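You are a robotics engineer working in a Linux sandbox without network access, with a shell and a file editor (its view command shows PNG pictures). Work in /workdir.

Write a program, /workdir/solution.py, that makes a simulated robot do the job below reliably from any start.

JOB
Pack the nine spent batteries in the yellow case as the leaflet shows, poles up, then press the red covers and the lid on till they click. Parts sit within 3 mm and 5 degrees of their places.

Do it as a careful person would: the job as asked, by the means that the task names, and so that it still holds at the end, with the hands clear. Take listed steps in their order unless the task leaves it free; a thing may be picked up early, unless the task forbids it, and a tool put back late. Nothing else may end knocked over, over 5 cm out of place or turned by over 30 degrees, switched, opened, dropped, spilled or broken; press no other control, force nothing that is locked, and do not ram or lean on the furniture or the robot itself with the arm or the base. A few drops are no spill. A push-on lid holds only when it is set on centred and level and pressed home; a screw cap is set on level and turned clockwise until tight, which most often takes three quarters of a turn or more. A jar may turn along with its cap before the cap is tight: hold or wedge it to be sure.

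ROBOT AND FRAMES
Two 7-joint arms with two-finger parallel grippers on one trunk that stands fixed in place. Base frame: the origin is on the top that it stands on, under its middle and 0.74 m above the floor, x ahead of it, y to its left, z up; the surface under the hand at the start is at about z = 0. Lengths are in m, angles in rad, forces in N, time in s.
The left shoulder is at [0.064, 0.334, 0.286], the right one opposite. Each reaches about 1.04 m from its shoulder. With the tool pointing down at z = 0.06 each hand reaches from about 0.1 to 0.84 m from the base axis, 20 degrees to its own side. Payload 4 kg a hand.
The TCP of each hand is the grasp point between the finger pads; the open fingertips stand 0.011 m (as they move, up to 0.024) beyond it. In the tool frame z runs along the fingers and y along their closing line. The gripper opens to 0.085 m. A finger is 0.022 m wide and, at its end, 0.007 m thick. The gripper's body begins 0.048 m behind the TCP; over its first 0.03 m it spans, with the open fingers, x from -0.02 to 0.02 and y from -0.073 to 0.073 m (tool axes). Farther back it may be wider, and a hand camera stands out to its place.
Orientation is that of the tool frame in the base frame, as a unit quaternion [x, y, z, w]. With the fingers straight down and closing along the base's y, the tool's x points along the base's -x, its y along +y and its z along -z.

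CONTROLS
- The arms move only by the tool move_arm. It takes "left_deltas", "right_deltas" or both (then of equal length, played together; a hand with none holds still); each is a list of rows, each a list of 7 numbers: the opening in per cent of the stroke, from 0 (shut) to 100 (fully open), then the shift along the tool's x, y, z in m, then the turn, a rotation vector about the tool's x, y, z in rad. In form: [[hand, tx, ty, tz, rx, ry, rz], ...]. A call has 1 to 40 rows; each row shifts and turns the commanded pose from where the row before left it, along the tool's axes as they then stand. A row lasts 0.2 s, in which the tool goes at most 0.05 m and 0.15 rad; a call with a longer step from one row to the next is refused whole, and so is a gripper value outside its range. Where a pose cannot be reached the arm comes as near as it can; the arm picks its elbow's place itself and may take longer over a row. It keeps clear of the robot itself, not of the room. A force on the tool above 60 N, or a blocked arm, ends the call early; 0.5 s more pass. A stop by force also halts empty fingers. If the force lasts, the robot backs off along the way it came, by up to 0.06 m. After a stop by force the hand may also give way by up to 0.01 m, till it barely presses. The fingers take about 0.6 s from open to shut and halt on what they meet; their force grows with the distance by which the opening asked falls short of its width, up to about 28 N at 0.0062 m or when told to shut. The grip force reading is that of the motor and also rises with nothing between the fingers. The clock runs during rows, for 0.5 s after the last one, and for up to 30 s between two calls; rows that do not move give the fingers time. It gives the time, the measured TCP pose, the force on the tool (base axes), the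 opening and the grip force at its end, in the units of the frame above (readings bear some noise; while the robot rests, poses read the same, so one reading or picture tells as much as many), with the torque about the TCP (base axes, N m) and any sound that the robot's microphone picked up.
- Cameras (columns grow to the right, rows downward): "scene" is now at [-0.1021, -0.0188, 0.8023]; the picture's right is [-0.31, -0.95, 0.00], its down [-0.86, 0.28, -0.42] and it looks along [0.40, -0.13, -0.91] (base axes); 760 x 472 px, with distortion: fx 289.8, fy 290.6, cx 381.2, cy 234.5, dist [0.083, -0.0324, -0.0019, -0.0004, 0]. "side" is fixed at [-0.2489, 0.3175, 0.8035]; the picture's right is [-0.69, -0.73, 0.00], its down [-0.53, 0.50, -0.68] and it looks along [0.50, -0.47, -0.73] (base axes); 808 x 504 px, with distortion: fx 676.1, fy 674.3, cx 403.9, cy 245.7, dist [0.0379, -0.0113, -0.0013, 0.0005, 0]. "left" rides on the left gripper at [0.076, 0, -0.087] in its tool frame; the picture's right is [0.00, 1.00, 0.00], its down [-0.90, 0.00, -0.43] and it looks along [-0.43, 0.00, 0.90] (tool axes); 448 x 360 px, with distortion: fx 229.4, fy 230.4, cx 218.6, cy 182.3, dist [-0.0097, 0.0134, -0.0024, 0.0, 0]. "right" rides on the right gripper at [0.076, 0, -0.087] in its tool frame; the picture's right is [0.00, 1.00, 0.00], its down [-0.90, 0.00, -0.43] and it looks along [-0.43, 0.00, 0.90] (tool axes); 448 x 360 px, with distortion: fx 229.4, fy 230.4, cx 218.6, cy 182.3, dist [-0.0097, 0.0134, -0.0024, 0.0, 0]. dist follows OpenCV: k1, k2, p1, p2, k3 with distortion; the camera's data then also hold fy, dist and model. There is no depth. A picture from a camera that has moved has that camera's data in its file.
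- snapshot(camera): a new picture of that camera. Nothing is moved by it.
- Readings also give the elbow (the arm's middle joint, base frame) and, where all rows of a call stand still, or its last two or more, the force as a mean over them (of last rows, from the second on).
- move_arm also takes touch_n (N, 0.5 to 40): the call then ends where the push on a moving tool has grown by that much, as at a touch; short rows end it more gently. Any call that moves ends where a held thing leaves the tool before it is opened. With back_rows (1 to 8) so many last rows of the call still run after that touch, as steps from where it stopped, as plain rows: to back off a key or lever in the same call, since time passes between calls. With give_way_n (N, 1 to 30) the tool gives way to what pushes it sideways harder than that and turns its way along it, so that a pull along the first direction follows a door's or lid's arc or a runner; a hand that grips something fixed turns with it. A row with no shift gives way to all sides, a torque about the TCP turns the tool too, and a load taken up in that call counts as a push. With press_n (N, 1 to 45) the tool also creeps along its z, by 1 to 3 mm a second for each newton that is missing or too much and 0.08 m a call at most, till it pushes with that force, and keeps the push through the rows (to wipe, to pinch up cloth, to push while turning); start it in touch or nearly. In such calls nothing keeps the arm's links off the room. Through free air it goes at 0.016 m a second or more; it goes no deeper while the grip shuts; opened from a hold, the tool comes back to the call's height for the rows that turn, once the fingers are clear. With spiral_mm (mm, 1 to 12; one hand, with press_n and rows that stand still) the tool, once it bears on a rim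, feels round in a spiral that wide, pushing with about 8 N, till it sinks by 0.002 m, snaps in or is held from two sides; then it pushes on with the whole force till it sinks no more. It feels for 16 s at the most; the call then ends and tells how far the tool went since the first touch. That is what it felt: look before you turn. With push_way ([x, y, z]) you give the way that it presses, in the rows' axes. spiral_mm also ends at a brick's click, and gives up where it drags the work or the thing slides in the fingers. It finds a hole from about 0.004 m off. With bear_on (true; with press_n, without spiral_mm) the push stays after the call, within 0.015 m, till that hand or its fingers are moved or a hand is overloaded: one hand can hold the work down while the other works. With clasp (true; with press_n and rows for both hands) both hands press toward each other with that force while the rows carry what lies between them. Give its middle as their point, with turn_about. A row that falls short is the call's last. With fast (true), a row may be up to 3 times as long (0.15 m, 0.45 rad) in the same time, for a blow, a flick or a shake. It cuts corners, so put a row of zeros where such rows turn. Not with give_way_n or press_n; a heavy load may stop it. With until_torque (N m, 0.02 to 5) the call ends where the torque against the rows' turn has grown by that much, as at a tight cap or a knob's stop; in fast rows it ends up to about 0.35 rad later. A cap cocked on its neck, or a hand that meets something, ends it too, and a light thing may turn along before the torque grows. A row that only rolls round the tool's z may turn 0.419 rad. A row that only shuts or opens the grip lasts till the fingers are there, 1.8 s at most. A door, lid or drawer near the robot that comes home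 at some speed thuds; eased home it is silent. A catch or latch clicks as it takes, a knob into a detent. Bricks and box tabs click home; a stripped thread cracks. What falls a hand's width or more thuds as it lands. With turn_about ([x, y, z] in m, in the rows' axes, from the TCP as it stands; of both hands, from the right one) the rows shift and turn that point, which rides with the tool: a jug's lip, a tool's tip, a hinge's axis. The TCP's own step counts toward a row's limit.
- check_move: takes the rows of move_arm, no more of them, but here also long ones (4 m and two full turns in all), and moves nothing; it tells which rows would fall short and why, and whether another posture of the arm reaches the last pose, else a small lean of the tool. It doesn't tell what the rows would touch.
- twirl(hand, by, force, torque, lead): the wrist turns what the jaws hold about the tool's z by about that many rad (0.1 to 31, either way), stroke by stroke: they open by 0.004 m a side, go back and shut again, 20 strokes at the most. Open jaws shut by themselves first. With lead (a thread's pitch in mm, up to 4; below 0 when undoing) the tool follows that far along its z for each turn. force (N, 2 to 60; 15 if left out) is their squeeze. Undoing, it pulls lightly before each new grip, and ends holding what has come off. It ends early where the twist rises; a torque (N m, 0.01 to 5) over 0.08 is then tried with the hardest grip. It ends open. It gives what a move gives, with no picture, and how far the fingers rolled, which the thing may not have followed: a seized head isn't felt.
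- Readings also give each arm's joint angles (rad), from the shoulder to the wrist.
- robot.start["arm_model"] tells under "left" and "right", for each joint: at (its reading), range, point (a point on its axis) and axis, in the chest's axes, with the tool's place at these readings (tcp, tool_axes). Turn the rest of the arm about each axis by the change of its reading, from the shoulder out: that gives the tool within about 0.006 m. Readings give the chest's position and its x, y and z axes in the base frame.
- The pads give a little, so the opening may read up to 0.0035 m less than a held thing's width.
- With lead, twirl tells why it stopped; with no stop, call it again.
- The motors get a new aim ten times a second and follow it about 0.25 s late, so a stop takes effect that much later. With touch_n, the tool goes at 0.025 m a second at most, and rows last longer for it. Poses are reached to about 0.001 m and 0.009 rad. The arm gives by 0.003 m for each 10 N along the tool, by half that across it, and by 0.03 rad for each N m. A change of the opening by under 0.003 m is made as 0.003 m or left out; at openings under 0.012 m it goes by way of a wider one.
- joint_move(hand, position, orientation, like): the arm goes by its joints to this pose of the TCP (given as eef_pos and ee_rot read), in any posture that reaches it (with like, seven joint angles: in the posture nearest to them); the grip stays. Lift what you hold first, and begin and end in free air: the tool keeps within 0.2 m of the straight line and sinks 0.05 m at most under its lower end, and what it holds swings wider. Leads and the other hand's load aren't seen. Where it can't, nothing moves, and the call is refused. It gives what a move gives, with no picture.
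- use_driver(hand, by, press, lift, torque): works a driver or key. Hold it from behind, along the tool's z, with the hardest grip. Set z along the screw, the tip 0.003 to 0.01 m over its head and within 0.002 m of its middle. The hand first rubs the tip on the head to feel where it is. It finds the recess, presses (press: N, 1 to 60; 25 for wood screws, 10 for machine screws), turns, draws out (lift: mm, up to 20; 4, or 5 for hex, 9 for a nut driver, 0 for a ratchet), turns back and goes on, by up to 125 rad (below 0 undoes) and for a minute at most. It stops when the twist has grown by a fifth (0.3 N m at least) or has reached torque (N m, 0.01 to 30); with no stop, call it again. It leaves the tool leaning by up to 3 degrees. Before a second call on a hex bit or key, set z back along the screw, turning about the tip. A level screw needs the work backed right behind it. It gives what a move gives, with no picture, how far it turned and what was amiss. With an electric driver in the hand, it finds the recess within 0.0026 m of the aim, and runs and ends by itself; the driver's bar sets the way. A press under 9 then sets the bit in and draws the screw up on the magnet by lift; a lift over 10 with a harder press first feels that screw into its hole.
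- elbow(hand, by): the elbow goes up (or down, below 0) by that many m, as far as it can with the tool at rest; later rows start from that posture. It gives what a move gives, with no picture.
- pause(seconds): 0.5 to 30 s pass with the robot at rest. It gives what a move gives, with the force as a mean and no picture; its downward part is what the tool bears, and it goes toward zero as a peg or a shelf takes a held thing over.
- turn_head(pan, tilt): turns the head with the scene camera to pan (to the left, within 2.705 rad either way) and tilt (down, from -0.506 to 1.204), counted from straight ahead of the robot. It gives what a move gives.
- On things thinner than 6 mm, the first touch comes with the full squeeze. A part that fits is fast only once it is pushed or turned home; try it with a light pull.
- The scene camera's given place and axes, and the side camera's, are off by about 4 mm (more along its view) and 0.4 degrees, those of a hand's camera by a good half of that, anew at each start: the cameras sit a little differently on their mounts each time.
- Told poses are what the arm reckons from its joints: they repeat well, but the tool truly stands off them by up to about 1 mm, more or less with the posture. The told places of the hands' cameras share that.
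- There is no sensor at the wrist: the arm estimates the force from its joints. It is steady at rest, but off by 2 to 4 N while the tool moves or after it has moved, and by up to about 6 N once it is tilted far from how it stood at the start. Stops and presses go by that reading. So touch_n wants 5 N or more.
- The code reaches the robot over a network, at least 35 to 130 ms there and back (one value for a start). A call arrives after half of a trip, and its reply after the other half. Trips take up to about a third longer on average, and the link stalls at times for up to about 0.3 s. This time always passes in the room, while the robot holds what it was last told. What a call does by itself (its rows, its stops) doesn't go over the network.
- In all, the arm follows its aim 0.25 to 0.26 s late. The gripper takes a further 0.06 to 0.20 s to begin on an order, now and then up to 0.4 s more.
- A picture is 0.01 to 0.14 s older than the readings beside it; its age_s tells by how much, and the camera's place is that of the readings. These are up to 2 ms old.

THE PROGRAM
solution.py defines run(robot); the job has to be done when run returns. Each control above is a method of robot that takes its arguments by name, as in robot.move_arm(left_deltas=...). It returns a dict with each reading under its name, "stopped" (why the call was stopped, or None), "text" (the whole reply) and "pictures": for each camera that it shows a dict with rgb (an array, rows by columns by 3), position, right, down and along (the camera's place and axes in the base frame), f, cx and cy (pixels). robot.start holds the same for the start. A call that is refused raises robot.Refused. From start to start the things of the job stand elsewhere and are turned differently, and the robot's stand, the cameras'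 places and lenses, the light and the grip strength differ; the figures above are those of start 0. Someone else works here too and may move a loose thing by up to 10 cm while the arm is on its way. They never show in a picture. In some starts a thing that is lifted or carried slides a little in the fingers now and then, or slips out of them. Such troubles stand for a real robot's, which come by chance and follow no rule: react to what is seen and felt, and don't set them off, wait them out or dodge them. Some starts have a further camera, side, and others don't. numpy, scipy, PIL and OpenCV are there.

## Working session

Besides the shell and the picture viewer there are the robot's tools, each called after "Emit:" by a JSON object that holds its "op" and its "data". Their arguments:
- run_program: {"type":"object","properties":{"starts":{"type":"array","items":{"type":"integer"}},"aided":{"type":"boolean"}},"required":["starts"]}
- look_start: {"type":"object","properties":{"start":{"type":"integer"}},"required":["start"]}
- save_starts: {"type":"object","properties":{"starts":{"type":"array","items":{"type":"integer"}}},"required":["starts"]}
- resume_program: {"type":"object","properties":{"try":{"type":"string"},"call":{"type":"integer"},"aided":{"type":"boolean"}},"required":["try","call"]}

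Start 0 reads:
time_s: 0.0
left_eef_pos: [0.3764, -0.0001, 0.2554]
left_ee_rot: [-0.001, 1.0, -0.001, 0.0]
left_force: [0.0, 0.0, 0.0]
left_wrist_torque: [0.0, 0.0, 0.0]
left_width: 0.0853
left_gripper_force: 0.2
left_joint angles: [0.756, 0.398, -0.07, 1.527, 0.028, 1.216, 2.311]
left_elbow: [0.182, 0.222, 0.6738]
right_eef_pos: [0.2963, -0.3509, 0.3014]
right_ee_rot: [0.001, 1.0, 0.001, -0.001]
right_force: [0.0, 0.0, 0.0]
right_wrist_torque: [0.0, 0.0, 0.0]
right_width: 0.0853
right_gripper_force: 0.0
right_joint angles: [-1.662, -0.452, -1.007, 1.991, -0.384, 1.419, -2.377]
right_elbow: [0.069, -0.1411, 0.6619]
chest position: [0.0001, -0.0, 0.2859]
chest axes: [[1.0, 0.0004, 0.0], [-0.0004, 1.0, 0.0], [0.0, 0.0, 1.0]]
head pan, tilt: [-0.314, 1.14]
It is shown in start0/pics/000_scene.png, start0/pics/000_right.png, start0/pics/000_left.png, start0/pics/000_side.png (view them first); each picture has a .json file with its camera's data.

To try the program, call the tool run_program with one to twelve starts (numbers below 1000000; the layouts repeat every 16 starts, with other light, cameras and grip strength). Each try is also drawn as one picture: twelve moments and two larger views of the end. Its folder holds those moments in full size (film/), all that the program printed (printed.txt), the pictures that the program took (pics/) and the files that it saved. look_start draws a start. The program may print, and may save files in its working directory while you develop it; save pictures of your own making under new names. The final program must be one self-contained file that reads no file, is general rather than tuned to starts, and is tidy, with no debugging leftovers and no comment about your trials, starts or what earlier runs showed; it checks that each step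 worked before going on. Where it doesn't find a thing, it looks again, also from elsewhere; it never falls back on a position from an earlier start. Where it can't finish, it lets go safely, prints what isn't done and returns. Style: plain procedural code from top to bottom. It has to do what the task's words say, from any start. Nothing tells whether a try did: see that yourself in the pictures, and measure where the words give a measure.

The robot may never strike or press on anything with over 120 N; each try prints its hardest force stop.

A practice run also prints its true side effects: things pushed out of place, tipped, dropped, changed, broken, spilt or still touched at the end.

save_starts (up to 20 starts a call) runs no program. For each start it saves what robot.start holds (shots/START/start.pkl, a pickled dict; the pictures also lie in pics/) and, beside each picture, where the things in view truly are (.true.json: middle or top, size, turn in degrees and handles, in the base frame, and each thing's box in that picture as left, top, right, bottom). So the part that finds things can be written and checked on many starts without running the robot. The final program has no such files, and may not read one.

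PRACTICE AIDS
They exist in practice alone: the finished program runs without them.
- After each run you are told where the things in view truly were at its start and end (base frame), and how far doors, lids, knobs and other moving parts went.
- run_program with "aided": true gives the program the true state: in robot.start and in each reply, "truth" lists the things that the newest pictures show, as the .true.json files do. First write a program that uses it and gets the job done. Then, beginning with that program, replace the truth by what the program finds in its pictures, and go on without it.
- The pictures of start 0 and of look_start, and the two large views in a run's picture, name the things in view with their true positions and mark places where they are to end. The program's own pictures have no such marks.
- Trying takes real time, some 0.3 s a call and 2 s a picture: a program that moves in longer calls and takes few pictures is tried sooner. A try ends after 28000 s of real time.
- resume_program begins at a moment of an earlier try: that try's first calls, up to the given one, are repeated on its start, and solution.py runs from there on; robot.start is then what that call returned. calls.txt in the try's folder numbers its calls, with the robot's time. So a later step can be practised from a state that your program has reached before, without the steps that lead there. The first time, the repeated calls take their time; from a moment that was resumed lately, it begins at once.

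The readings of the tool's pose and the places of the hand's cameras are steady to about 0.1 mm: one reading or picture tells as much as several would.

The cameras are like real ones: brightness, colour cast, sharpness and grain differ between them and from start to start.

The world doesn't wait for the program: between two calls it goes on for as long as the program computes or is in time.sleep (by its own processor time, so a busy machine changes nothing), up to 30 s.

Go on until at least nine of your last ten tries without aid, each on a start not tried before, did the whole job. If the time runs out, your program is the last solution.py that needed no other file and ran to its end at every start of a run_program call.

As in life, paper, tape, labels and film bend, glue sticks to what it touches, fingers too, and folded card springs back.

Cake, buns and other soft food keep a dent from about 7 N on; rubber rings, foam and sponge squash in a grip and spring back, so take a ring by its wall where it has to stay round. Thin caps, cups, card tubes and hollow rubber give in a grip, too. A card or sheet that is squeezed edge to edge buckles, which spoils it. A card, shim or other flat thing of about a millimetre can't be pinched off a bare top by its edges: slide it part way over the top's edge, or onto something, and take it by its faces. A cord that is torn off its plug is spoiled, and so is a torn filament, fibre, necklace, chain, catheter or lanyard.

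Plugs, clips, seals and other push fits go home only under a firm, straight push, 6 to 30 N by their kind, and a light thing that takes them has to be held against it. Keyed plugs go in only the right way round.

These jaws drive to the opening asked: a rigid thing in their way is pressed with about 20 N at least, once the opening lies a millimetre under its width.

```bash
cd /workdir; ls -laR . | head -60; nproc; free -g; python3 -c "import cv2, scipy, numpy; print(cv2.__version__, scipy.__version__, numpy.__version__)"
```

```text
.:
total 16
drwxr-xr-x  4 agent agent 4096 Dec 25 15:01 .
drwxr-xr-x 22 root  root  4096 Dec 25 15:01 ..
drwxr-xr-x  2 agent agent 4096 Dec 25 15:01 pics
drwxr-xr-x  3 agent agent 4096 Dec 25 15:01 start0

./pics:
total 8
drwxr-xr-x 2 agent agent 4096 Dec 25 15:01 .
drwxr-xr-x 4 agent agent 4096 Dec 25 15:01 ..

./start0:
total 12
drwxr-xr-x 3 agent agent 4096 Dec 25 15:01 .
drwxr-xr-x 4 agent agent 4096 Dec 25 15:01 ..
drwxr-xr-x 2 agent agent 4096 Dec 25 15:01 pics

./start0/pics:
total 1516
drwxr-xr-x 2 agent agent   4096 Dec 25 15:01 .
drwxr-xr-x 3 agent agent   4096 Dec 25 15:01 ..
-rw-r--r-- 1 agent agent    269 Jan  1  1970 000_left.json
-rw-r--r-- 1 agent agent 236102 Jan  1  1970 000_left.png
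-rw-r--r-- 1 agent agent    268 Jan  1  1970 000_right.json
-rw-r--r-- 1 agent agent 229632 Jan  1  1970 000_right.png
-rw-r--r-- 1 agent agent    279 Jan  1  1970 000_scene.json
-rw-r--r-- 1 agent agent 479191 Jan  1  1970 000_scene.png
-rw-r--r-- 1 agent agent    279 Jan  1  1970 000_side.json
-rw-r--r-- 1 agent agent 574714 Jan  1  1970 000_side.png
2
               total        used        free      shared  buff/cache   available
Mem:               3           0           3           0           0           3
Swap:              0           0           0
4.12.0 1.16.1 2.3.5
```

View /workdir/start0/pics/000_scene.png

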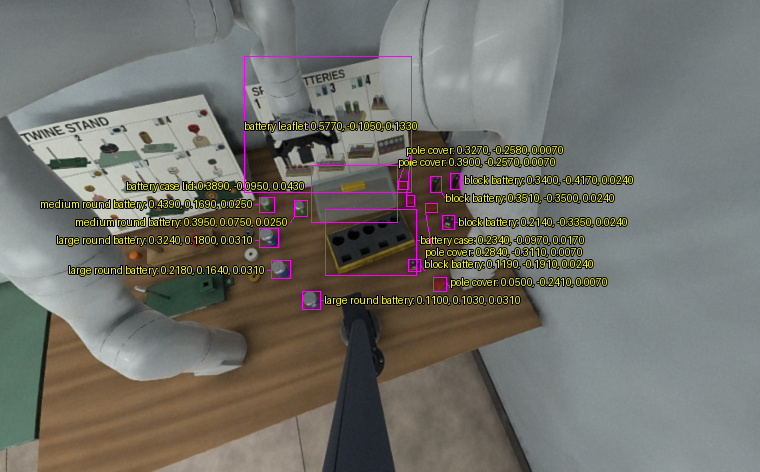

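View /workdir/start0/pics/000_side.png

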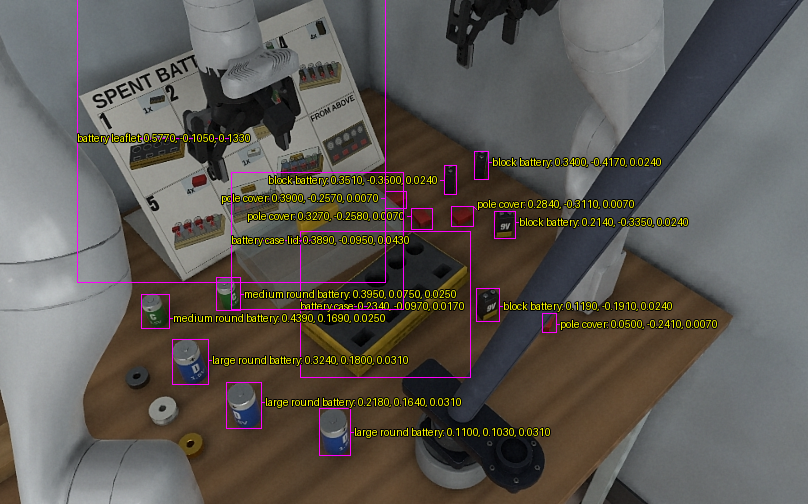

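View /workdir/start0/pics/000_left.png

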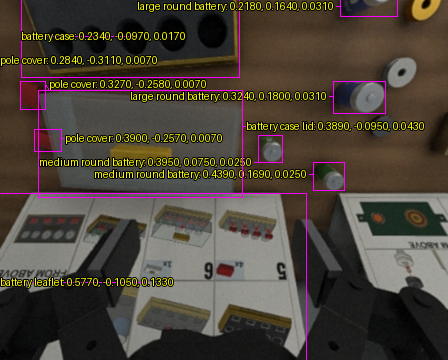

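View /workdir/start0/pics/000_right.png

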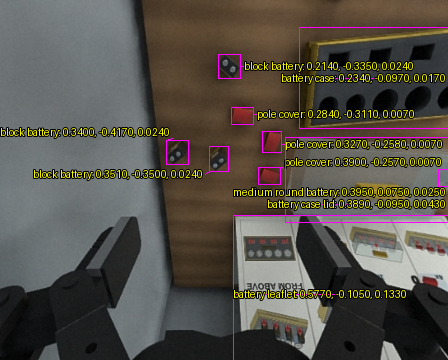

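Emit:
{"op": "save_starts", "data": {"starts": [0,1,2,3,4,5,6,7,8,9,10,11,12,13,14,15]}}

```text
shots/0: start.pkl, pics/000_scene.true.json, pics/000_right.true.json, pics/000_left.true.json, pics/000_side.true.json
shots/1: start.pkl, pics/000_scene.true.json, pics/000_right.true.json, pics/000_left.true.json, pics/000_side.true.json
shots/2: start.pkl, pics/000_scene.true.json, pics/000_right.true.json, pics/000_left.true.json, pics/000_side.true.json
shots/3: start.pkl, pics/000_scene.true.json, pics/000_right.true.json, pics/000_left.true.json, pics/000_side.true.json
shots/4: start.pkl, pics/000_scene.true.json, pics/000_right.true.json, pics/000_left.true.json, pics/000_side.true.json
shots/5: start.pkl, pics/000_scene.true.json, pics/000_right.true.json, pics/000_left.true.json, pics/000_side.true.json
shots/6: start.pkl, pics/000_scene.true.json, pics/000_right.true.json, pics/000_left.true.json, pics/000_side.true.json
shots/7: start.pkl, pics/000_scene.true.json, pics/000_right.true.json, pics/000_left.true.json, pics/000_side.true.json
shots/8: start.pkl, pics/000_scene.true.json, pics/000_right.true.json, pics/000_left.true.json, pics/000_side.true.json
shots/9: start.pkl, pics/000_scene.true.json, pics/000_right.true.json, pics/000_left.true.json, pics/000_side.true.json
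shots/10: start.pkl, pics/000_scene.true.json, pics/000_right.true.json, pics/000_left.true.json, pics/000_side.true.json
shots/11: start.pkl, pics/000_scene.true.json, pics/000_right.true.json, pics/000_left.true.json, pics/000_side.true.json
shots/12: start.pkl, pics/000_scene.true.json, pics/000_right.true.json, pics/000_left.true.json, pics/000_side.true.json
shots/13: start.pkl, pics/000_scene.true.json, pics/000_right.true.json, pics/000_left.true.json, pics/000_side.true.json
shots/14: start.pkl, pics/000_scene.true.json, pics/000_right.true.json, pics/000_left.true.json, pics/000_side.true.json
shots/15: start.pkl, pics/000_scene.true.json, pics/000_right.true.json, pics/000_left.true.json, pics/000_side.true.json
```

```bash
cd /workdir; cat start0/pics/*.json; echo; ls -R shots | head -40; ls pics | head
```

```text
{"position": [0.3004, 0.0, 0.3429], "right": [-0.001, 1.0, -0.0019], "down": [0.9018, 0.0018, 0.4321], "along": [0.4321, -0.0012, -0.9018], "f": 229.4, "cx": 218.6, "cy": 182.3, "fy": 230.4, "dist": [-0.0097, 0.0134, -0.0024, 0.0, 0], "model": "radial", "age_s": 0.105}{"position": [0.2203, -0.3511, 0.3889], "right": [0.0015, 1.0, 0.0014], "down": [0.9028, -0.0019, 0.43], "along": [0.43, 0.0006, -0.9028], "f": 229.4, "cx": 218.6, "cy": 182.3, "fy": 230.4, "dist": [-0.0097, 0.0134, -0.0024, 0.0, 0], "model": "radial", "age_s": 0.088}{"position": [-0.1021, -0.0188, 0.8023], "right": [-0.3093, -0.951, 0.0], "down": [-0.8641, 0.2811, -0.4175], "along": [0.3971, -0.1291, -0.9087], "f": 289.8, "cx": 381.2, "cy": 234.5, "fy": 290.6, "dist": [0.083, -0.0324, -0.0019, -0.0004, 0], "model": "radial", "age_s": 0.086}{"position": [-0.2489, 0.3175, 0.8035], "right": [-0.6864, -0.7272, 0.0], "down": [-0.5301, 0.5003, -0.6846], "along": [0.4979, -0.4699, -0.7289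], "f": 676.1, "cx": 403.9, "cy": 245.7, "fy": 674.3, "dist": [0.0379, -0.0113, -0.0013, 0.0005, 0], "model": "radial", "age_s": 0.087}
shots:
0
1
10
11
12
13
14
15
2
3
4
5
6
7
8
9

shots/0:
pics
start.pkl

shots/0/pics:
000_left.json
000_left.png
000_left.true.json
000_right.json
000_right.png
000_right.true.json
000_scene.json
000_scene.png
000_scene.true.json
000_side.json
000_side.png
000_side.true.json

shots/1:
pics
start.pkl
```

```bash
cd /workdir; cat shots/0/pics/000_scene.true.json; echo; python3 -c "
import pickle
d=pickle.load(open('shots/0/start.pkl','rb'))
for k,v in d.items():
    if k=='pictures':
        for c,p in v.items(): print(c,{a:(b if a!='rgb' else b.shape) for a,b in p.items()})
    else: print(k,':',v)
"
```

```text
{"time_s": 0.0, "things": [{"name": "battery case", "centre": [0.234, -0.097, 0.017], "size": [0.241, 0.121, 0.033], "yaw": -86.0, "tilt": 0, "foot_top_z": [0.0, 0.033], "box": [325, 209, 416, 275]}, {"name": "large round battery", "centre": [0.11, 0.103, 0.031], "size": [0.033, 0.033, 0.061], "yaw": -165.0, "tilt": 0, "foot_top_z": [0.0, 0.061], "box": [302, 291, 320, 309]}, {"name": "large round battery", "centre": [0.218, 0.164, 0.031], "size": [0.033, 0.033, 0.061], "yaw": -66.0, "tilt": 0, "foot_top_z": [0.0, 0.061], "box": [271, 260, 290, 278]}, {"name": "large round battery", "centre": [0.324, 0.18, 0.031], "size": [0.033, 0.033, 0.061], "yaw": -179.0, "tilt": 0, "foot_top_z": [0.0, 0.061], "box": [259, 228, 278, 247]}, {"name": "medium round battery", "centre": [0.395, 0.075, 0.025], "size": [0.026, 0.026, 0.05], "yaw": -170.0, "tilt": 0, "foot_top_z": [0.0, 0.05], "box": [294, 200, 307, 216]}, {"name": "medium round battery", "centre": [0.439, 0.169, 0.025], "size": [0.026, 0.026, 0.05], "yaw": 140.0, "tilt": 0, "foot_top_z":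 [0.0, 0.05], "box": [259, 197, 274, 212]}, {"name": "block battery", "centre": [0.119, -0.191, 0.024], "size": [0.026, 0.017, 0.048], "yaw": -102.0, "tilt": 0, "foot_top_z": [0.0, 0.048], "box": [408, 259, 420, 271]}, {"name": "block battery", "centre": [0.34, -0.417, 0.024], "size": [0.026, 0.017, 0.048], "yaw": 126.0, "tilt": 0, "foot_top_z": [0.0, 0.048], "box": [450, 173, 460, 189]}, {"name": "block battery", "centre": [0.214, -0.335, 0.024], "size": [0.026, 0.017, 0.048], "yaw": -127.0, "tilt": 0, "foot_top_z": [0.0, 0.048], "box": [442, 215, 454, 229]}, {"name": "block battery", "centre": [0.351, -0.35, 0.024], "size": [0.026, 0.017, 0.048], "yaw": 132.0, "tilt": 0, "foot_top_z": [0.0, 0.048], "box": [430, 176, 441, 192]}, {"name": "pole cover", "centre": [0.39, -0.257, 0.007], "size": [0.031, 0.022, 0.013], "yaw": 70.0, "tilt": 0, "foot_top_z": [0.0, 0.013], "box": [398, 181, 408, 189]}, {"name": "pole cover", "centre": [0.05, -0.241, 0.007], "size": [0.031, 0.022, 0.013], "yaw": 112.0, "tilt": 0, "foot_top_z": [0.0, 0.013], "box": [433, 277, 446, 291]}, {"name": "pole cover", "centre": [0.327, -0.258, 0.007], "size": [0.031, 0.022, 0.013], "yaw": -14.0, "tilt": 0, "foot_top_z": [0.0, 0.013], "box": [406, 195, 414, 206]}, {"name": "pole cover", "centre": [0.284, -0.311, 0.007], "size": [0.031, 0.022, 0.013], "yaw": 80.0, "tilt": 0, "foot_top_z": [0.0, 0.013], "box": [425, 203, 437, 212]}, {"name": "battery case lid", "centre": [0.389, -0.095, 0.043], "size": [0.241, 0.121, 0.085], "yaw": -94.0, "tilt": 0, "foot_top_z": [0.0, 0.085], "box": [311, 165, 397, 222]}, {"name": "battery leaflet", "centre": [0.577, -0.105, 0.133], "size": [0.42, 0.193, 0.265], "yaw": -90.0, "tilt": 0, "foot_top_z": [0.0, 0.265], "box": [244, 56, 411, 192]}]}
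stopped : None
text : time_s: 0.0
left_eef_pos: [0.3764, -0.0001, 0.2554]
left_ee_rot: [-0.001, 1.0, -0.001, 0.0]
left_force: [0.0, 0.0, 0.0]
left_wrist_torque: [0.0, 0.0, 0.0]
left_width: 0.0853
left_gripper_force: 0.2
left_joint angles: [0.756, 0.398, -0.07, 1.527, 0.028, 1.216, 2.311]
left_elbow: [0.182, 0.222, 0.6738]
right_eef_pos: [0.2963, -0.3509, 0.3014]
right_ee_rot: [0.001, 1.0, 0.001, -0.001]
right_force: [0.0, 0.0, 0.0]
right_wrist_torque: [0.0, 0.0, 0.0]
right_width: 0.0853
right_gripper_force: 0.0
right_joint angles: [-1.662, -0.452, -1.007, 1.991, -0.384, 1.419, -2.377]
right_elbow: [0.069, -0.1411, 0.6619]
chest position: [0.0001, -0.0, 0.2859]
chest axes: [[1.0, 0.0004, 0.0], [-0.0004, 1.0, 0.0], [0.0, 0.0, 1.0]]
head pan, tilt: [-0.314, 1.14]
time_s : 0.0
left_eef_pos : [0.3764, -0.0001, 0.2554]
left_ee_rot : [-0.001, 1.0, -0.001, 0.0]
left_force : [0.0, 0.0, 0.0]
left_wrist_torque : [0.0, 0.0, 0.0]
left_width : 0.0853
left_gripper_force : 0.2
left_joint angles : [0.756, 0.398, -0.07, 1.527, 0.028, 1.216, 2.311]
left_elbow : [0.182, 0.222, 0.6738]
right_eef_pos : [0.2963, -0.3509, 0.3014]
right_ee_rot : [0.001, 1.0, 0.001, -0.001]
right_force : [0.0, 0.0, 0.0]
right_wrist_torque : [0.0, 0.0, 0.0]
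right_width : 0.0853
right_gripper_force : 0.0
right_joint angles : [-1.662, -0.452, -1.007, 1.991, -0.384, 1.419, -2.377]
right_elbow : [0.069, -0.1411, 0.6619]
chest position : [0.0001, -0.0, 0.2859]
chest axes : [[1.0, 0.0004, 0.0], [-0.0004, 1.0, 0.0], [0.0, 0.0, 1.0]]
head pan, tilt : [-0.314, 1.14]
scene {'position': array([-0.1021, -0.0188,  0.8023]), 'right': array([-0.3093, -0.951 ,  0.    ]), 'down': array([-0.8641,  0.2811, -0.4175]), 'along': array([ 0.3971, -0.1291, -0.9087]), 'f': 289.8, 'cx': 381.2, 'cy': 234.5, 'fy': 290.6, 'dist': array([ 0.083 , -0.0324, -0.0019, -0.0004,  0.    ]), 'model': 'radial', 'age_s': 0.086, 'rgb': (472, 760, 3)}
right {'position': array([ 0.2203, -0.3511,  0.3889]), 'right': array([0.0015, 1.    , 0.0014]), 'down': array([ 0.9028, -0.0019,  0.43  ]), 'along': array([ 4.300e-01,  6.000e-04, -9.028e-01]), 'f': 229.4, 'cx': 218.6, 'cy': 182.3, 'fy': 230.4, 'dist': array([-0.0097,  0.0134, -0.0024,  0.    ,  0.    ]), 'model': 'radial', 'age_s': 0.088, 'rgb': (360, 448, 3)}
left {'position': array([0.3004, 0.    , 0.3429]), 'right': array([-0.001 ,  1.    , -0.0019]), 'down': array([0.9018, 0.0018, 0.4321]), 'along': array([ 0.4321, -0.0012, -0.9018]), 'f': 229.4, 'cx': 218.6, 'cy': 182.3, 'fy': 230.4, 'dist': array([-0.0097,  0.0134, -0.0024,  0.    ,  0.    ]), 'model': 'radial', 'age_s': 0.105, 'rgb': (360, 448, 3)}
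side {'position': array([-0.2489,  0.3175,  0.8035]), 'right': array([-0.6864, -0.7272,  0.    ]), 'down': array([-0.5301,  0.5003, -0.6846]), 'along': array([ 0.4979, -0.4699, -0.7289]), 'f': 676.1, 'cx': 403.9, 'cy': 245.7, 'fy': 674.3, 'dist': array([ 0.0379, -0.0113, -0.0013,  0.0005,  0.    ]), 'model': 'radial', 'age_s': 0.087, 'rgb': (504, 808, 3)}
arm_model : {'left': {'at': [0.75573, 0.39863, -0.06999, 1.52716, 0.0288, 1.2158, 2.31064], 'range': [[-3.05433, 3.05433], [-2.19911, 2.19911], [-3.05433, 3.05433], [0.03491, 2.53073], [-3.05433, 3.05433], [-2.04204, 2.04204], [-3.05433, 3.05433]], 'point': [[0.06, 0.33, -0.1283], [0.0637, 0.3339, 0.0], [0.1275, 0.2826, 0.1939], [0.1822, 0.2222, 0.388], [0.3095, 0.0736, 0.3159], [0.3764, 0.0001, 0.2792], [0.3764, -0.0001, 0.1117]], 'axis': [[0.0, 0.0, -1.0], [0.6858, 0.7278, 0.0], [0.2824, -0.2662, 0.9216], [0.731, 0.6819, -0.0271], [0.6329, -0.6923, -0.3466], [0.738, 0.6748, -0.0001], [0.0007, -0.0009, -1.0]], 'slides': [False, False, False, False, False, False, False], 'tcp': [0.3765, -0.0003, -0.0303], 'tool_axes': [[-1.0, -0.0008, -0.0007], [-0.0008, 1.0, -0.0009], [0.0007, -0.0009, -1.0]]}, 'right': {'at': [-1.66208, -0.45291, -1.00688, 1.99142, -0.38397, 1.41913, -2.37714], 'range': [[-3.05433, 3.05433], [-2.19911, 2.19911], [-3.05433, 3.05433], [0.03491, 2.53073], [-3.05433, 3.05433], [-2.04204, 2.04204], [-3.05433, 3.05433]], 'point': [[0.06, -0.33, -0.1283], [0.0546, -0.3295, 0.0], [0.0567, -0.2373, 0.1892], [0.0689, -0.1411, 0.376], [0.2212, -0.2794, 0.3416], [0.2967, -0.3518, 0.3253], [0.2965, -0.3513, 0.1579]], 'axis': [[0.0, 0.0, 1.0], [0.9958, -0.0911, 0.0], [-0.0399, -0.4357, -0.8992], [0.6015, 0.7081, -0.3698], [-0.712, 0.6851, 0.1538], [0.6934, 0.7206, 0.0003], [0.0017, -0.0022, 1.0]], 'slides': [False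, False, False, False, False, False, False], 'tcp': [0.2963, -0.351, 0.0158], 'tool_axes': [[-1.0, 0.0017, 0.0017], [0.0017, 1.0, 0.0021], [-0.0017, 0.0022, -1.0]]}}
```

```bash
cd /workdir; mkdir -p v; python3 -c "
import cv2
im=cv2.imread('shots/0/pics/000_side.png')
cv2.imwrite('v/a.png',cv2.resize(im[0:480,60:600],None,fx=2.6,fy=2.6,interpolation=cv2.INTER_CUBIC))
"
```

```text
(no output)
```

View /workdir/v/a.png

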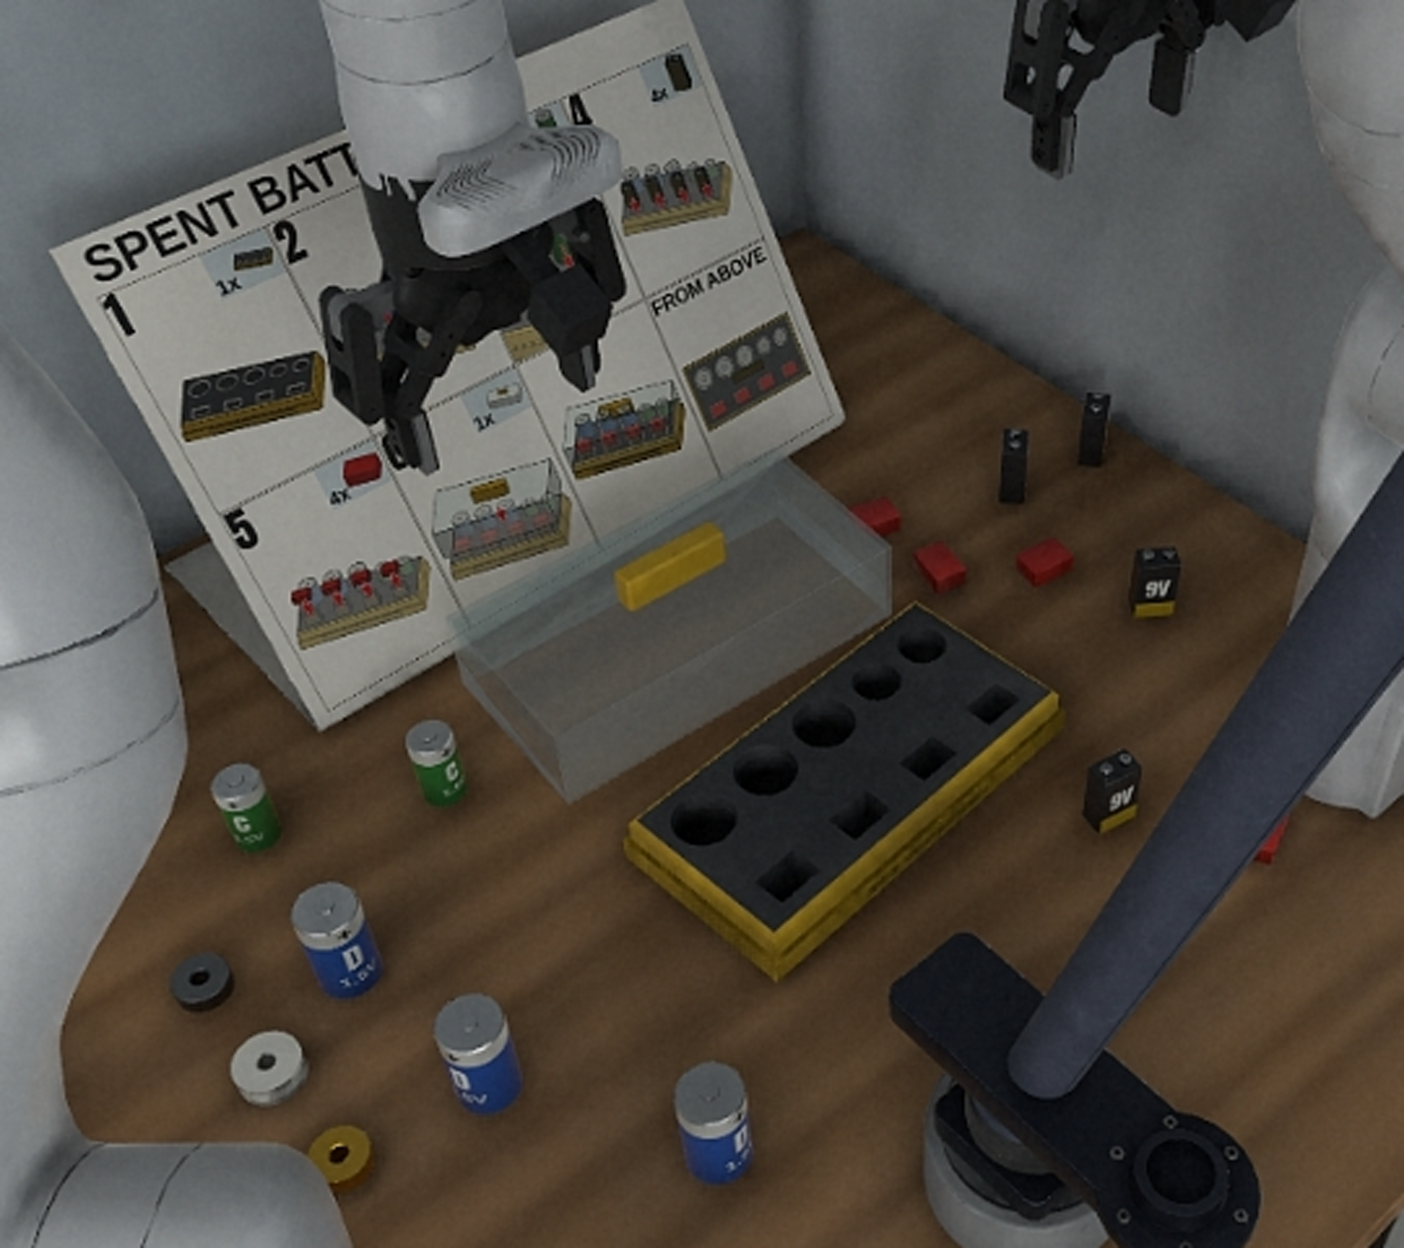

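```bash
cd /workdir; python3 -c "
import json,glob,pickle
for s in range(16):
    seen={}
    for c in ['scene','side','left','right']:
        for t in json.load(open(f'shots/{s}/pics/000_{c}.true.json'))['things']:
            seen[(t['name'],tuple(t['centre']))]=t
    d=pickle.load(open(f'shots/{s}/start.pkl','rb'))
    print('START',s,d['left_eef_pos'],d['right_eef_pos'],d['head pan, tilt'],d['chest position'],d['pictures']['scene']['position'],d['pictures']['scene']['f'],d['pictures']['left']['f'],d['pictures']['left']['rgb'].shape, d['arm_model']['left']['point'][1])
    print('   ',' | '.join(f\"{k[0].replace('battery','').strip()[:6]} {k[1][0]:.3f},{k[1][1]:.3f},{k[1][2]:.3f} {t['yaw']:.0f}\"+(f' TILT{t[\"tilt\"]}' if t['tilt'] else '') for k,t in sorted(seen.items())))
"
python3 -c "
import cv2,numpy as np
ims=[cv2.imread(f'/workdir/shots/{s}/pics/000_scene.png') for s in range(16)]
print([i.shape for i in ims])
ims=[cv2.resize(i,(760,472)) for i in ims]
for k in range(2):
  g=np.vstack([np.hstack(ims[8*k+2*r:8*k+2*r+2]) for r in range(4)])
  cv2.imwrite(f'/workdir/v/g{k}.png',g)
"
```

```text
START 0 [0.3764, -0.0001, 0.2554] [0.2963, -0.3509, 0.3014] [-0.314, 1.14] [0.0001, -0.0, 0.2859] [-0.1021 -0.0188  0.8023] 289.8 229.4 (360, 448, 3) [0.0637, 0.3339, 0.0]
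    case 0.234,-0.097,0.017 -86 | case l 0.389,-0.095,0.043 -94 | leafle 0.577,-0.105,0.133 -90 | block 0.119,-0.191,0.024 -102 | block 0.214,-0.335,0.024 -127 | block 0.340,-0.417,0.024 126 | block 0.351,-0.350,0.024 132 | large  0.110,0.103,0.031 -165 | large  0.218,0.164,0.031 -66 | large  0.324,0.180,0.031 -179 | medium 0.395,0.075,0.025 -170 | medium 0.439,0.169,0.025 140 | pole c 0.050,-0.241,0.007 112 | pole c 0.284,-0.311,0.007 80 | pole c 0.327,-0.258,0.007 -14 | pole c 0.390,-0.257,0.007 70
START 1 [0.3746, -0.0359, 0.2541] [0.1727, -0.6617, 0.3098] [-0.607, 0.984] [0.0001, -0.0, 0.2859] [-0.1013 -0.0407  0.8127] 381.7 229.4 (360, 448, 3) [0.0643, 0.3333, 0.0]
    case 0.302,-0.479,0.017 -89 | case l 0.443,-0.455,0.043 -90 | block 0.101,-0.562,0.024 -6 | block 0.331,-0.695,0.024 -3 | block 0.398,-0.728,0.024 -118 | block 0.449,-0.676,0.024 -100 | centri 0.428,0.020,0.027 -90 | large  0.230,-0.284,0.031 -169 | large  0.311,-0.312,0.031 -25 | large  0.338,-0.223,0.031 87 | medium 0.114,-0.409,0.025 -115 | medium 0.466,-0.288,0.025 166 | pole c 0.148,-0.659,0.007 35 | pole c 0.252,-0.669,0.007 -64 | pole c 0.431,-0.624,0.007 128 | pole c 0.513,-0.755,0.007 166
START 2 [0.3748, -0.0295, 0.2724] [0.2554, -0.3826, 0.3377] [-0.407, 1.054] [0.0, -0.0, 0.2858] [-0.0986 -0.0265  0.8079] 365.8 229.4 (360, 448, 3) [0.063, 0.3345, 0.0]
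    case 0.300,-0.150,0.017 -93 | case l 0.451,-0.159,0.043 -91 | leafle 0.627,-0.155,0.133 -90 | block 0.098,-0.206,0.024 -170 | block 0.252,-0.381,0.024 -174 | block 0.463,-0.403,0.024 -82 | block 0.520,-0.481,0.024 147 | large  0.213,0.045,0.031 -23 | large  0.215,0.152,0.031 -166 | large  0.367,0.072,0.031 115 | medium 0.297,0.131,0.025 14 | medium 0.456,0.126,0.025 -40 | pole c 0.146,-0.435,0.007 42 | pole c 0.188,-0.207,0.007 -145 | pole c 0.334,-0.421,0.007 -75 | pole c 0.436,-0.329,0.007 122
START 3 [0.5371, -0.0809, 0.2915] [0.2801, -0.3651, 0.2598] [-0.337, 1.101] [0.0001, 0.0001, 0.2859] [-0.0996 -0.0212  0.804 ] 305.1 229.4 (360, 448, 3) [0.0633, 0.3342, 0.0]
    case 0.238,-0.105,0.017 -90 | case l 0.380,-0.072,0.043 -87 | leafle 0.569,-0.094,0.133 -90 | block 0.228,-0.401,0.024 77 | block 0.240,-0.348,0.024 -91 | block 0.331,-0.335,0.024 74 | block 0.404,-0.330,0.024 -106 | large  0.112,0.170,0.031 -11 | large  0.206,0.129,0.031 153 | large  0.270,0.096,0.031 125 | medium 0.104,-0.097,0.025 116 | medium 0.394,0.121,0.025 121 | pole c 0.134,-0.170,0.007 169 | pole c 0.156,-0.383,0.007 -75 | pole c 0.351,-0.394,0.007 78 | pole c 0.447,-0.383,0.007 -65
START 4 [0.5386, -0.0722, 0.2848] [0.2759, -0.3687, 0.2553] [0.044, 1.145] [0.0, -0.0, 0.2858] [-0.0996  0.0026  0.802 ] 331.8 229.4 (360, 448, 3) [0.0631, 0.3344, 0.0]
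    case 0.236,-0.080,0.017 -91 | case l 0.400,-0.095,0.043 -88 | leafle 0.577,-0.105,0.133 -90 | block 0.205,-0.312,0.024 13 | block 0.276,-0.386,0.024 17 | block 0.282,-0.248,0.024 -66 | block 0.374,-0.257,0.024 -62 | large  0.123,0.209,0.031 18 | large  0.299,0.111,0.031 -79 | large  0.402,0.144,0.031 -51 | medium 0.084,-0.021,0.025 27 | medium 0.106,0.051,0.025 161 | pole c 0.135,-0.196,0.007 -153 | pole c 0.350,-0.314,0.007 -105 | pole c 0.443,-0.345,0.007 123 | pole c 0.548,-0.369,0.007 -3
START 5 [0.3728, -0.0514, 0.2831] [0.2754, -0.3687, 0.3016] [-0.269, 1.107] [-0.0002, -0.0001, 0.2859] [-0.0991 -0.0169  0.8044] 302.2 229.4 (360, 448, 3) [0.0643, 0.3332, 0.0]
    case 0.241,-0.100,0.017 -88 | case l 0.386,-0.108,0.043 -89 | leafle 0.577,-0.105,0.133 -90 | block 0.149,-0.335,0.024 47 | block 0.197,-0.279,0.024 27 | block 0.247,-0.254,0.024 -17 | block 0.266,-0.341,0.024 -26 | large  0.081,-0.116,0.031 138 | large  0.149,0.077,0.031 141 | large  0.364,0.091,0.031 -112 | medium 0.306,0.168,0.025 -67 | medium 0.371,0.189,0.025 -66 | pole c 0.123,-0.176,0.007 24 | pole c 0.210,0.055,0.007 -97 | pole c 0.336,-0.321,0.007 -157 | pole c 0.499,-0.368,0.007 -61
START 6 [0.5432, 0.0065, 0.3182] [0.2871, -0.3585, 0.3434] [-0.12, 1.175] [-0.0001, 0.0, 0.2858] [-0.1022 -0.007   0.8003] 310.3 229.4 (360, 448, 3) [0.0629, 0.3345, 0.0]
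    case 0.242,-0.100,0.017 -90 | case l 0.396,-0.066,0.043 -93 | leafle 0.577,-0.105,0.133 -90 | block 0.147,-0.076,0.024 73 | block 0.253,-0.262,0.024 14 | block 0.303,-0.299,0.024 100 | block 0.431,-0.421,0.024 -84 | large  0.050,-0.112,0.031 -172 | large  0.392,0.098,0.031 145 | large  0.478,0.153,0.031 100 | medium 0.059,0.066,0.025 -72 | medium 0.285,0.131,0.025 -2 | pole c -0.012,-0.237,0.007 -15 | pole c 0.225,-0.325,0.007 74 | pole c 0.284,-0.416,0.007 -27 | pole c 0.360,-0.289,0.007 -135
START 7 [0.5412, -0.0471, 0.2859] [0.2668, -0.3746, 0.2457] [-0.365, 1.122] [0.0001, -0.0, 0.2857] [-0.102  -0.0222  0.8034] 356.4 229.4 (360, 448, 3) [0.0631, 0.3344, 0.0]
    case 0.235,-0.085,0.017 -93 | case l 0.387,-0.151,0.043 -89 | leafle 0.577,-0.105,0.133 -90 | block 0.131,-0.235,0.024 -166 | block 0.268,-0.326,0.024 4 | block 0.382,-0.350,0.024 -123 | block 0.485,-0.348,0.024 -125 | large  0.098,0.049,0.031 121 | large  0.109,-0.106,0.031 109 | large  0.387,0.101,0.031 -135 | medium 0.251,0.155,0.025 -119 | medium 0.430,0.202,0.025 108 | pole c 0.151,-0.381,0.007 -18 | pole c 0.197,-0.327,0.007 67 | pole c 0.248,-0.269,0.007 135 | pole c 0.382,-0.401,0.007 -165
START 8 [0.3763, -0.0076, 0.2772] [0.3878, -0.381, 0.3121] [-0.365, 1.077] [-0.0001, -0.0001, 0.2857] [-0.0991 -0.0233  0.8063] 287.9 229.4 (360, 448, 3) [0.0637, 0.3339, 0.0]
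    case 0.251,-0.073,0.017 -89 | case l 0.393,-0.105,0.043 -90 | leafle 0.577,-0.105,0.133 -90 | block 0.079,-0.087,0.024 -73 | block 0.120,-0.201,0.024 -19 | block 0.215,-0.347,0.024 95 | block 0.379,-0.304,0.024 -67 | large  0.123,0.029,0.031 -116 | large  0.305,0.175,0.031 75 | large  0.365,0.118,0.031 81 | medium 0.299,0.086,0.025 -14 | medium 0.484,0.156,0.025 30 | pole c 0.070,-0.179,0.007 -165 | pole c 0.235,-0.240,0.007 129 | pole c 0.293,-0.396,0.007 -30 | pole c 0.434,-0.289,0.007 78
START 9 [0.3758, -0.0181, 0.3513] [0.2947, -0.3532, 0.2477] [-0.372, 1.096] [0.0001, 0.0001, 0.2859] [-0.1005 -0.0231  0.8051] 363.1 229.4 (360, 448, 3) [0.064, 0.3336, 0.0]
    case 0.301,-0.104,0.017 -89 | case l 0.443,-0.105,0.043 -90 | leafle 0.627,-0.105,0.133 -90 | block 0.256,-0.359,0.024 -49 | block 0.358,-0.283,0.024 5 | block 0.364,-0.362,0.024 45 | block 0.458,-0.405,0.024 -165 | large  0.120,0.011,0.031 80 | large  0.218,-0.278,0.031 62 | large  0.325,0.106,0.031 118 | medium 0.188,-0.188,0.025 -152 | medium 0.439,0.115,0.025 150 | pole c 0.150,-0.341,0.007 -58 | pole c 0.204,-0.396,0.007 91 | pole c 0.471,-0.293,0.007 22 | pole c 0.535,-0.377,0.007 -33
START 10 [0.3729, -0.0512, 0.2506] [0.2784, -0.3662, 0.2997] [-0.363, 1.061] [0.0001, -0.0001, 0.2858] [-0.098  -0.0236  0.8073] 298.6 229.4 (360, 448, 3) [0.0643, 0.3332, 0.0]
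    case 0.289,-0.164,0.017 -93 | case l 0.443,-0.176,0.043 -87 | leafle 0.625,-0.160,0.133 -90 | block 0.147,-0.151,0.024 59 | block 0.194,-0.480,0.024 85 | block 0.237,-0.368,0.024 -8 | block 0.316,-0.342,0.024 147 | large  0.166,0.037,0.031 50 | large  0.364,0.016,0.031 34 | large  0.373,0.097,0.031 164 | medium 0.186,-0.090,0.025 -30 | medium 0.213,0.156,0.025 -40 | pole c 0.111,-0.210,0.007 46 | pole c 0.171,-0.377,0.007 144 | pole c 0.381,-0.345,0.007 -21 | pole c 0.391,-0.456,0.007 -137
START 11 [0.5362, -0.0879, 0.2517] [0.2932, -0.3544, 0.2806] [-0.475, 1.033] [-0.0, -0.0001, 0.2857] [-0.0994 -0.0312  0.8092] 326.8 229.4 (360, 448, 3) [0.0636, 0.334, 0.0]
    case 0.234,-0.079,0.017 -85 | case l 0.393,-0.105,0.043 -90 | leafle 0.577,-0.105,0.133 -90 | block 0.168,-0.252,0.024 25 | block 0.194,-0.347,0.024 -71 | block 0.242,-0.262,0.024 106 | block 0.330,-0.352,0.024 -117 | large  0.080,-0.136,0.031 99 | large  0.152,0.152,0.031 80 | large  0.371,0.130,0.031 -126 | medium 0.264,0.087,0.025 3 | medium 0.430,0.106,0.025 -162 | pole c 0.239,-0.325,0.007 0 | pole c 0.347,-0.421,0.007 -70 | pole c 0.393,-0.309,0.007 -57 | pole c 0.434,-0.380,0.007 -11
START 12 [0.4505, -0.0897, 0.254] [0.4124, -0.4869, 0.2914] [-0.559, 1.03] [0.0, -0.0001, 0.2858] [-0.102  -0.0362  0.8095] 316.3 229.4 (360, 448, 3) [0.0642, 0.3334, 0.0]
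    case 0.250,-0.283,0.017 -91 | case l 0.392,-0.295,0.043 -88 | block 0.218,-0.516,0.024 -88 | block 0.230,-0.563,0.024 -57 | block 0.360,-0.611,0.024 -120 | block 0.444,-0.490,0.024 12 | drag w 0.368,0.040,0.006 -90 | large  0.125,-0.178,0.031 137 | large  0.355,-0.064,0.031 59 | large  0.440,-0.023,0.031 -95 | medium 0.264,-0.087,0.025 -24 | medium 0.383,-0.123,0.025 -126 | pole c 0.079,-0.505,0.007 128 | pole c 0.141,-0.280,0.007 169 | pole c 0.262,-0.468,0.007 164 | pole c 0.384,-0.538,0.007 -42
START 13 [0.3685, -0.0734, 0.3152] [0.3054, -0.3444, 0.2515] [-0.599, 1.201] [-0.0, -0.0001, 0.2857] [-0.1134 -0.0318  0.7988] 334.9 229.4 (360, 448, 3) [0.0645, 0.3329, 0.0]
    case 0.273,-0.149,0.017 -89 | case l 0.433,-0.112,0.043 -83 | leafle 0.622,-0.136,0.133 -89 | block 0.176,-0.260,0.024 -61 | block 0.344,-0.410,0.024 92 | block 0.459,-0.384,0.024 60 | block 0.470,-0.338,0.024 -11 | large  0.319,0.069,0.031 -116 | large  0.390,0.076,0.031 -165 | large  0.466,0.072,0.031 126 | medium 0.173,-0.159,0.025 -140 | medium 0.201,0.076,0.025 -128 | pole c 0.134,-0.368,0.007 123 | pole c 0.134,-0.096,0.007 143 | pole c 0.169,-0.452,0.007 -83 | pole c 0.338,-0.361,0.007 -118
START 14 [0.5434, -0.0033, 0.3048] [0.2883, -0.3586, 0.2757] [-0.04, 0.972] [-0.0002, 0.0, 0.2859] [-0.088  -0.0029  0.8135] 325.7 229.4 (360, 448, 3) [0.0627, 0.3347, 0.0]
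    case 0.211,-0.131,0.017 -95 | case l 0.367,-0.077,0.043 -93 | leafle 0.572,-0.137,0.133 -89 | block 0.174,-0.401,0.024 23 | block 0.317,-0.258,0.024 53 | block 0.378,-0.338,0.024 -124 | block 0.415,-0.281,0.024 -81 | large  0.237,0.054,0.031 -60 | large  0.349,0.156,0.031 80 | large  0.450,0.121,0.031 -32 | medium 0.192,0.126,0.025 -30 | medium 0.275,0.110,0.025 153 | pole c 0.099,-0.181,0.007 178 | pole c 0.213,-0.310,0.007 150 | pole c 0.324,-0.313,0.007 149 | pole c 0.365,-0.390,0.007 -141
START 15 [0.5412, -0.0498, 0.3153] [0.3571, -0.5245, 0.3146] [-0.368, 1.061] [-0.0001, -0.0001, 0.2859] [-0.0981 -0.0239  0.8074] 321.9 229.4 (360, 448, 3) [0.0633, 0.3343, 0.0]
    case 0.288,-0.255,0.017 -90 | case l 0.442,-0.312,0.043 -88 | leafle 0.623,-0.247,0.133 -91 | block 0.086,-0.232,0.024 158 | block 0.318,-0.506,0.024 -19 | block 0.341,-0.453,0.024 -145 | drag w 0.418,0.090,0.006 -90 | large  0.322,-0.052,0.031 5 | large  0.335,0.010,0.031 -172 | large  0.464,-0.124,0.031 108 | medium 0.112,-0.153,0.025 -128 | medium 0.154,-0.069,0.025 19 | pole c 0.150,-0.368,0.007 103 | pole c 0.262,-0.446,0.007 36 | pole c 0.430,-0.546,0.007 120 | pole c 0.479,-0.488,0.007 -126
[(472, 760, 3), (472, 760, 3), (472, 760, 3), (472, 760, 3), (472, 760, 3), (472, 760, 3), (472, 760, 3), (472, 760, 3), (472, 760, 3), (472, 760, 3), (472, 760, 3), (472, 760, 3), (472, 760, 3), (472, 760, 3), (472, 760, 3), (472, 760, 3)]
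```

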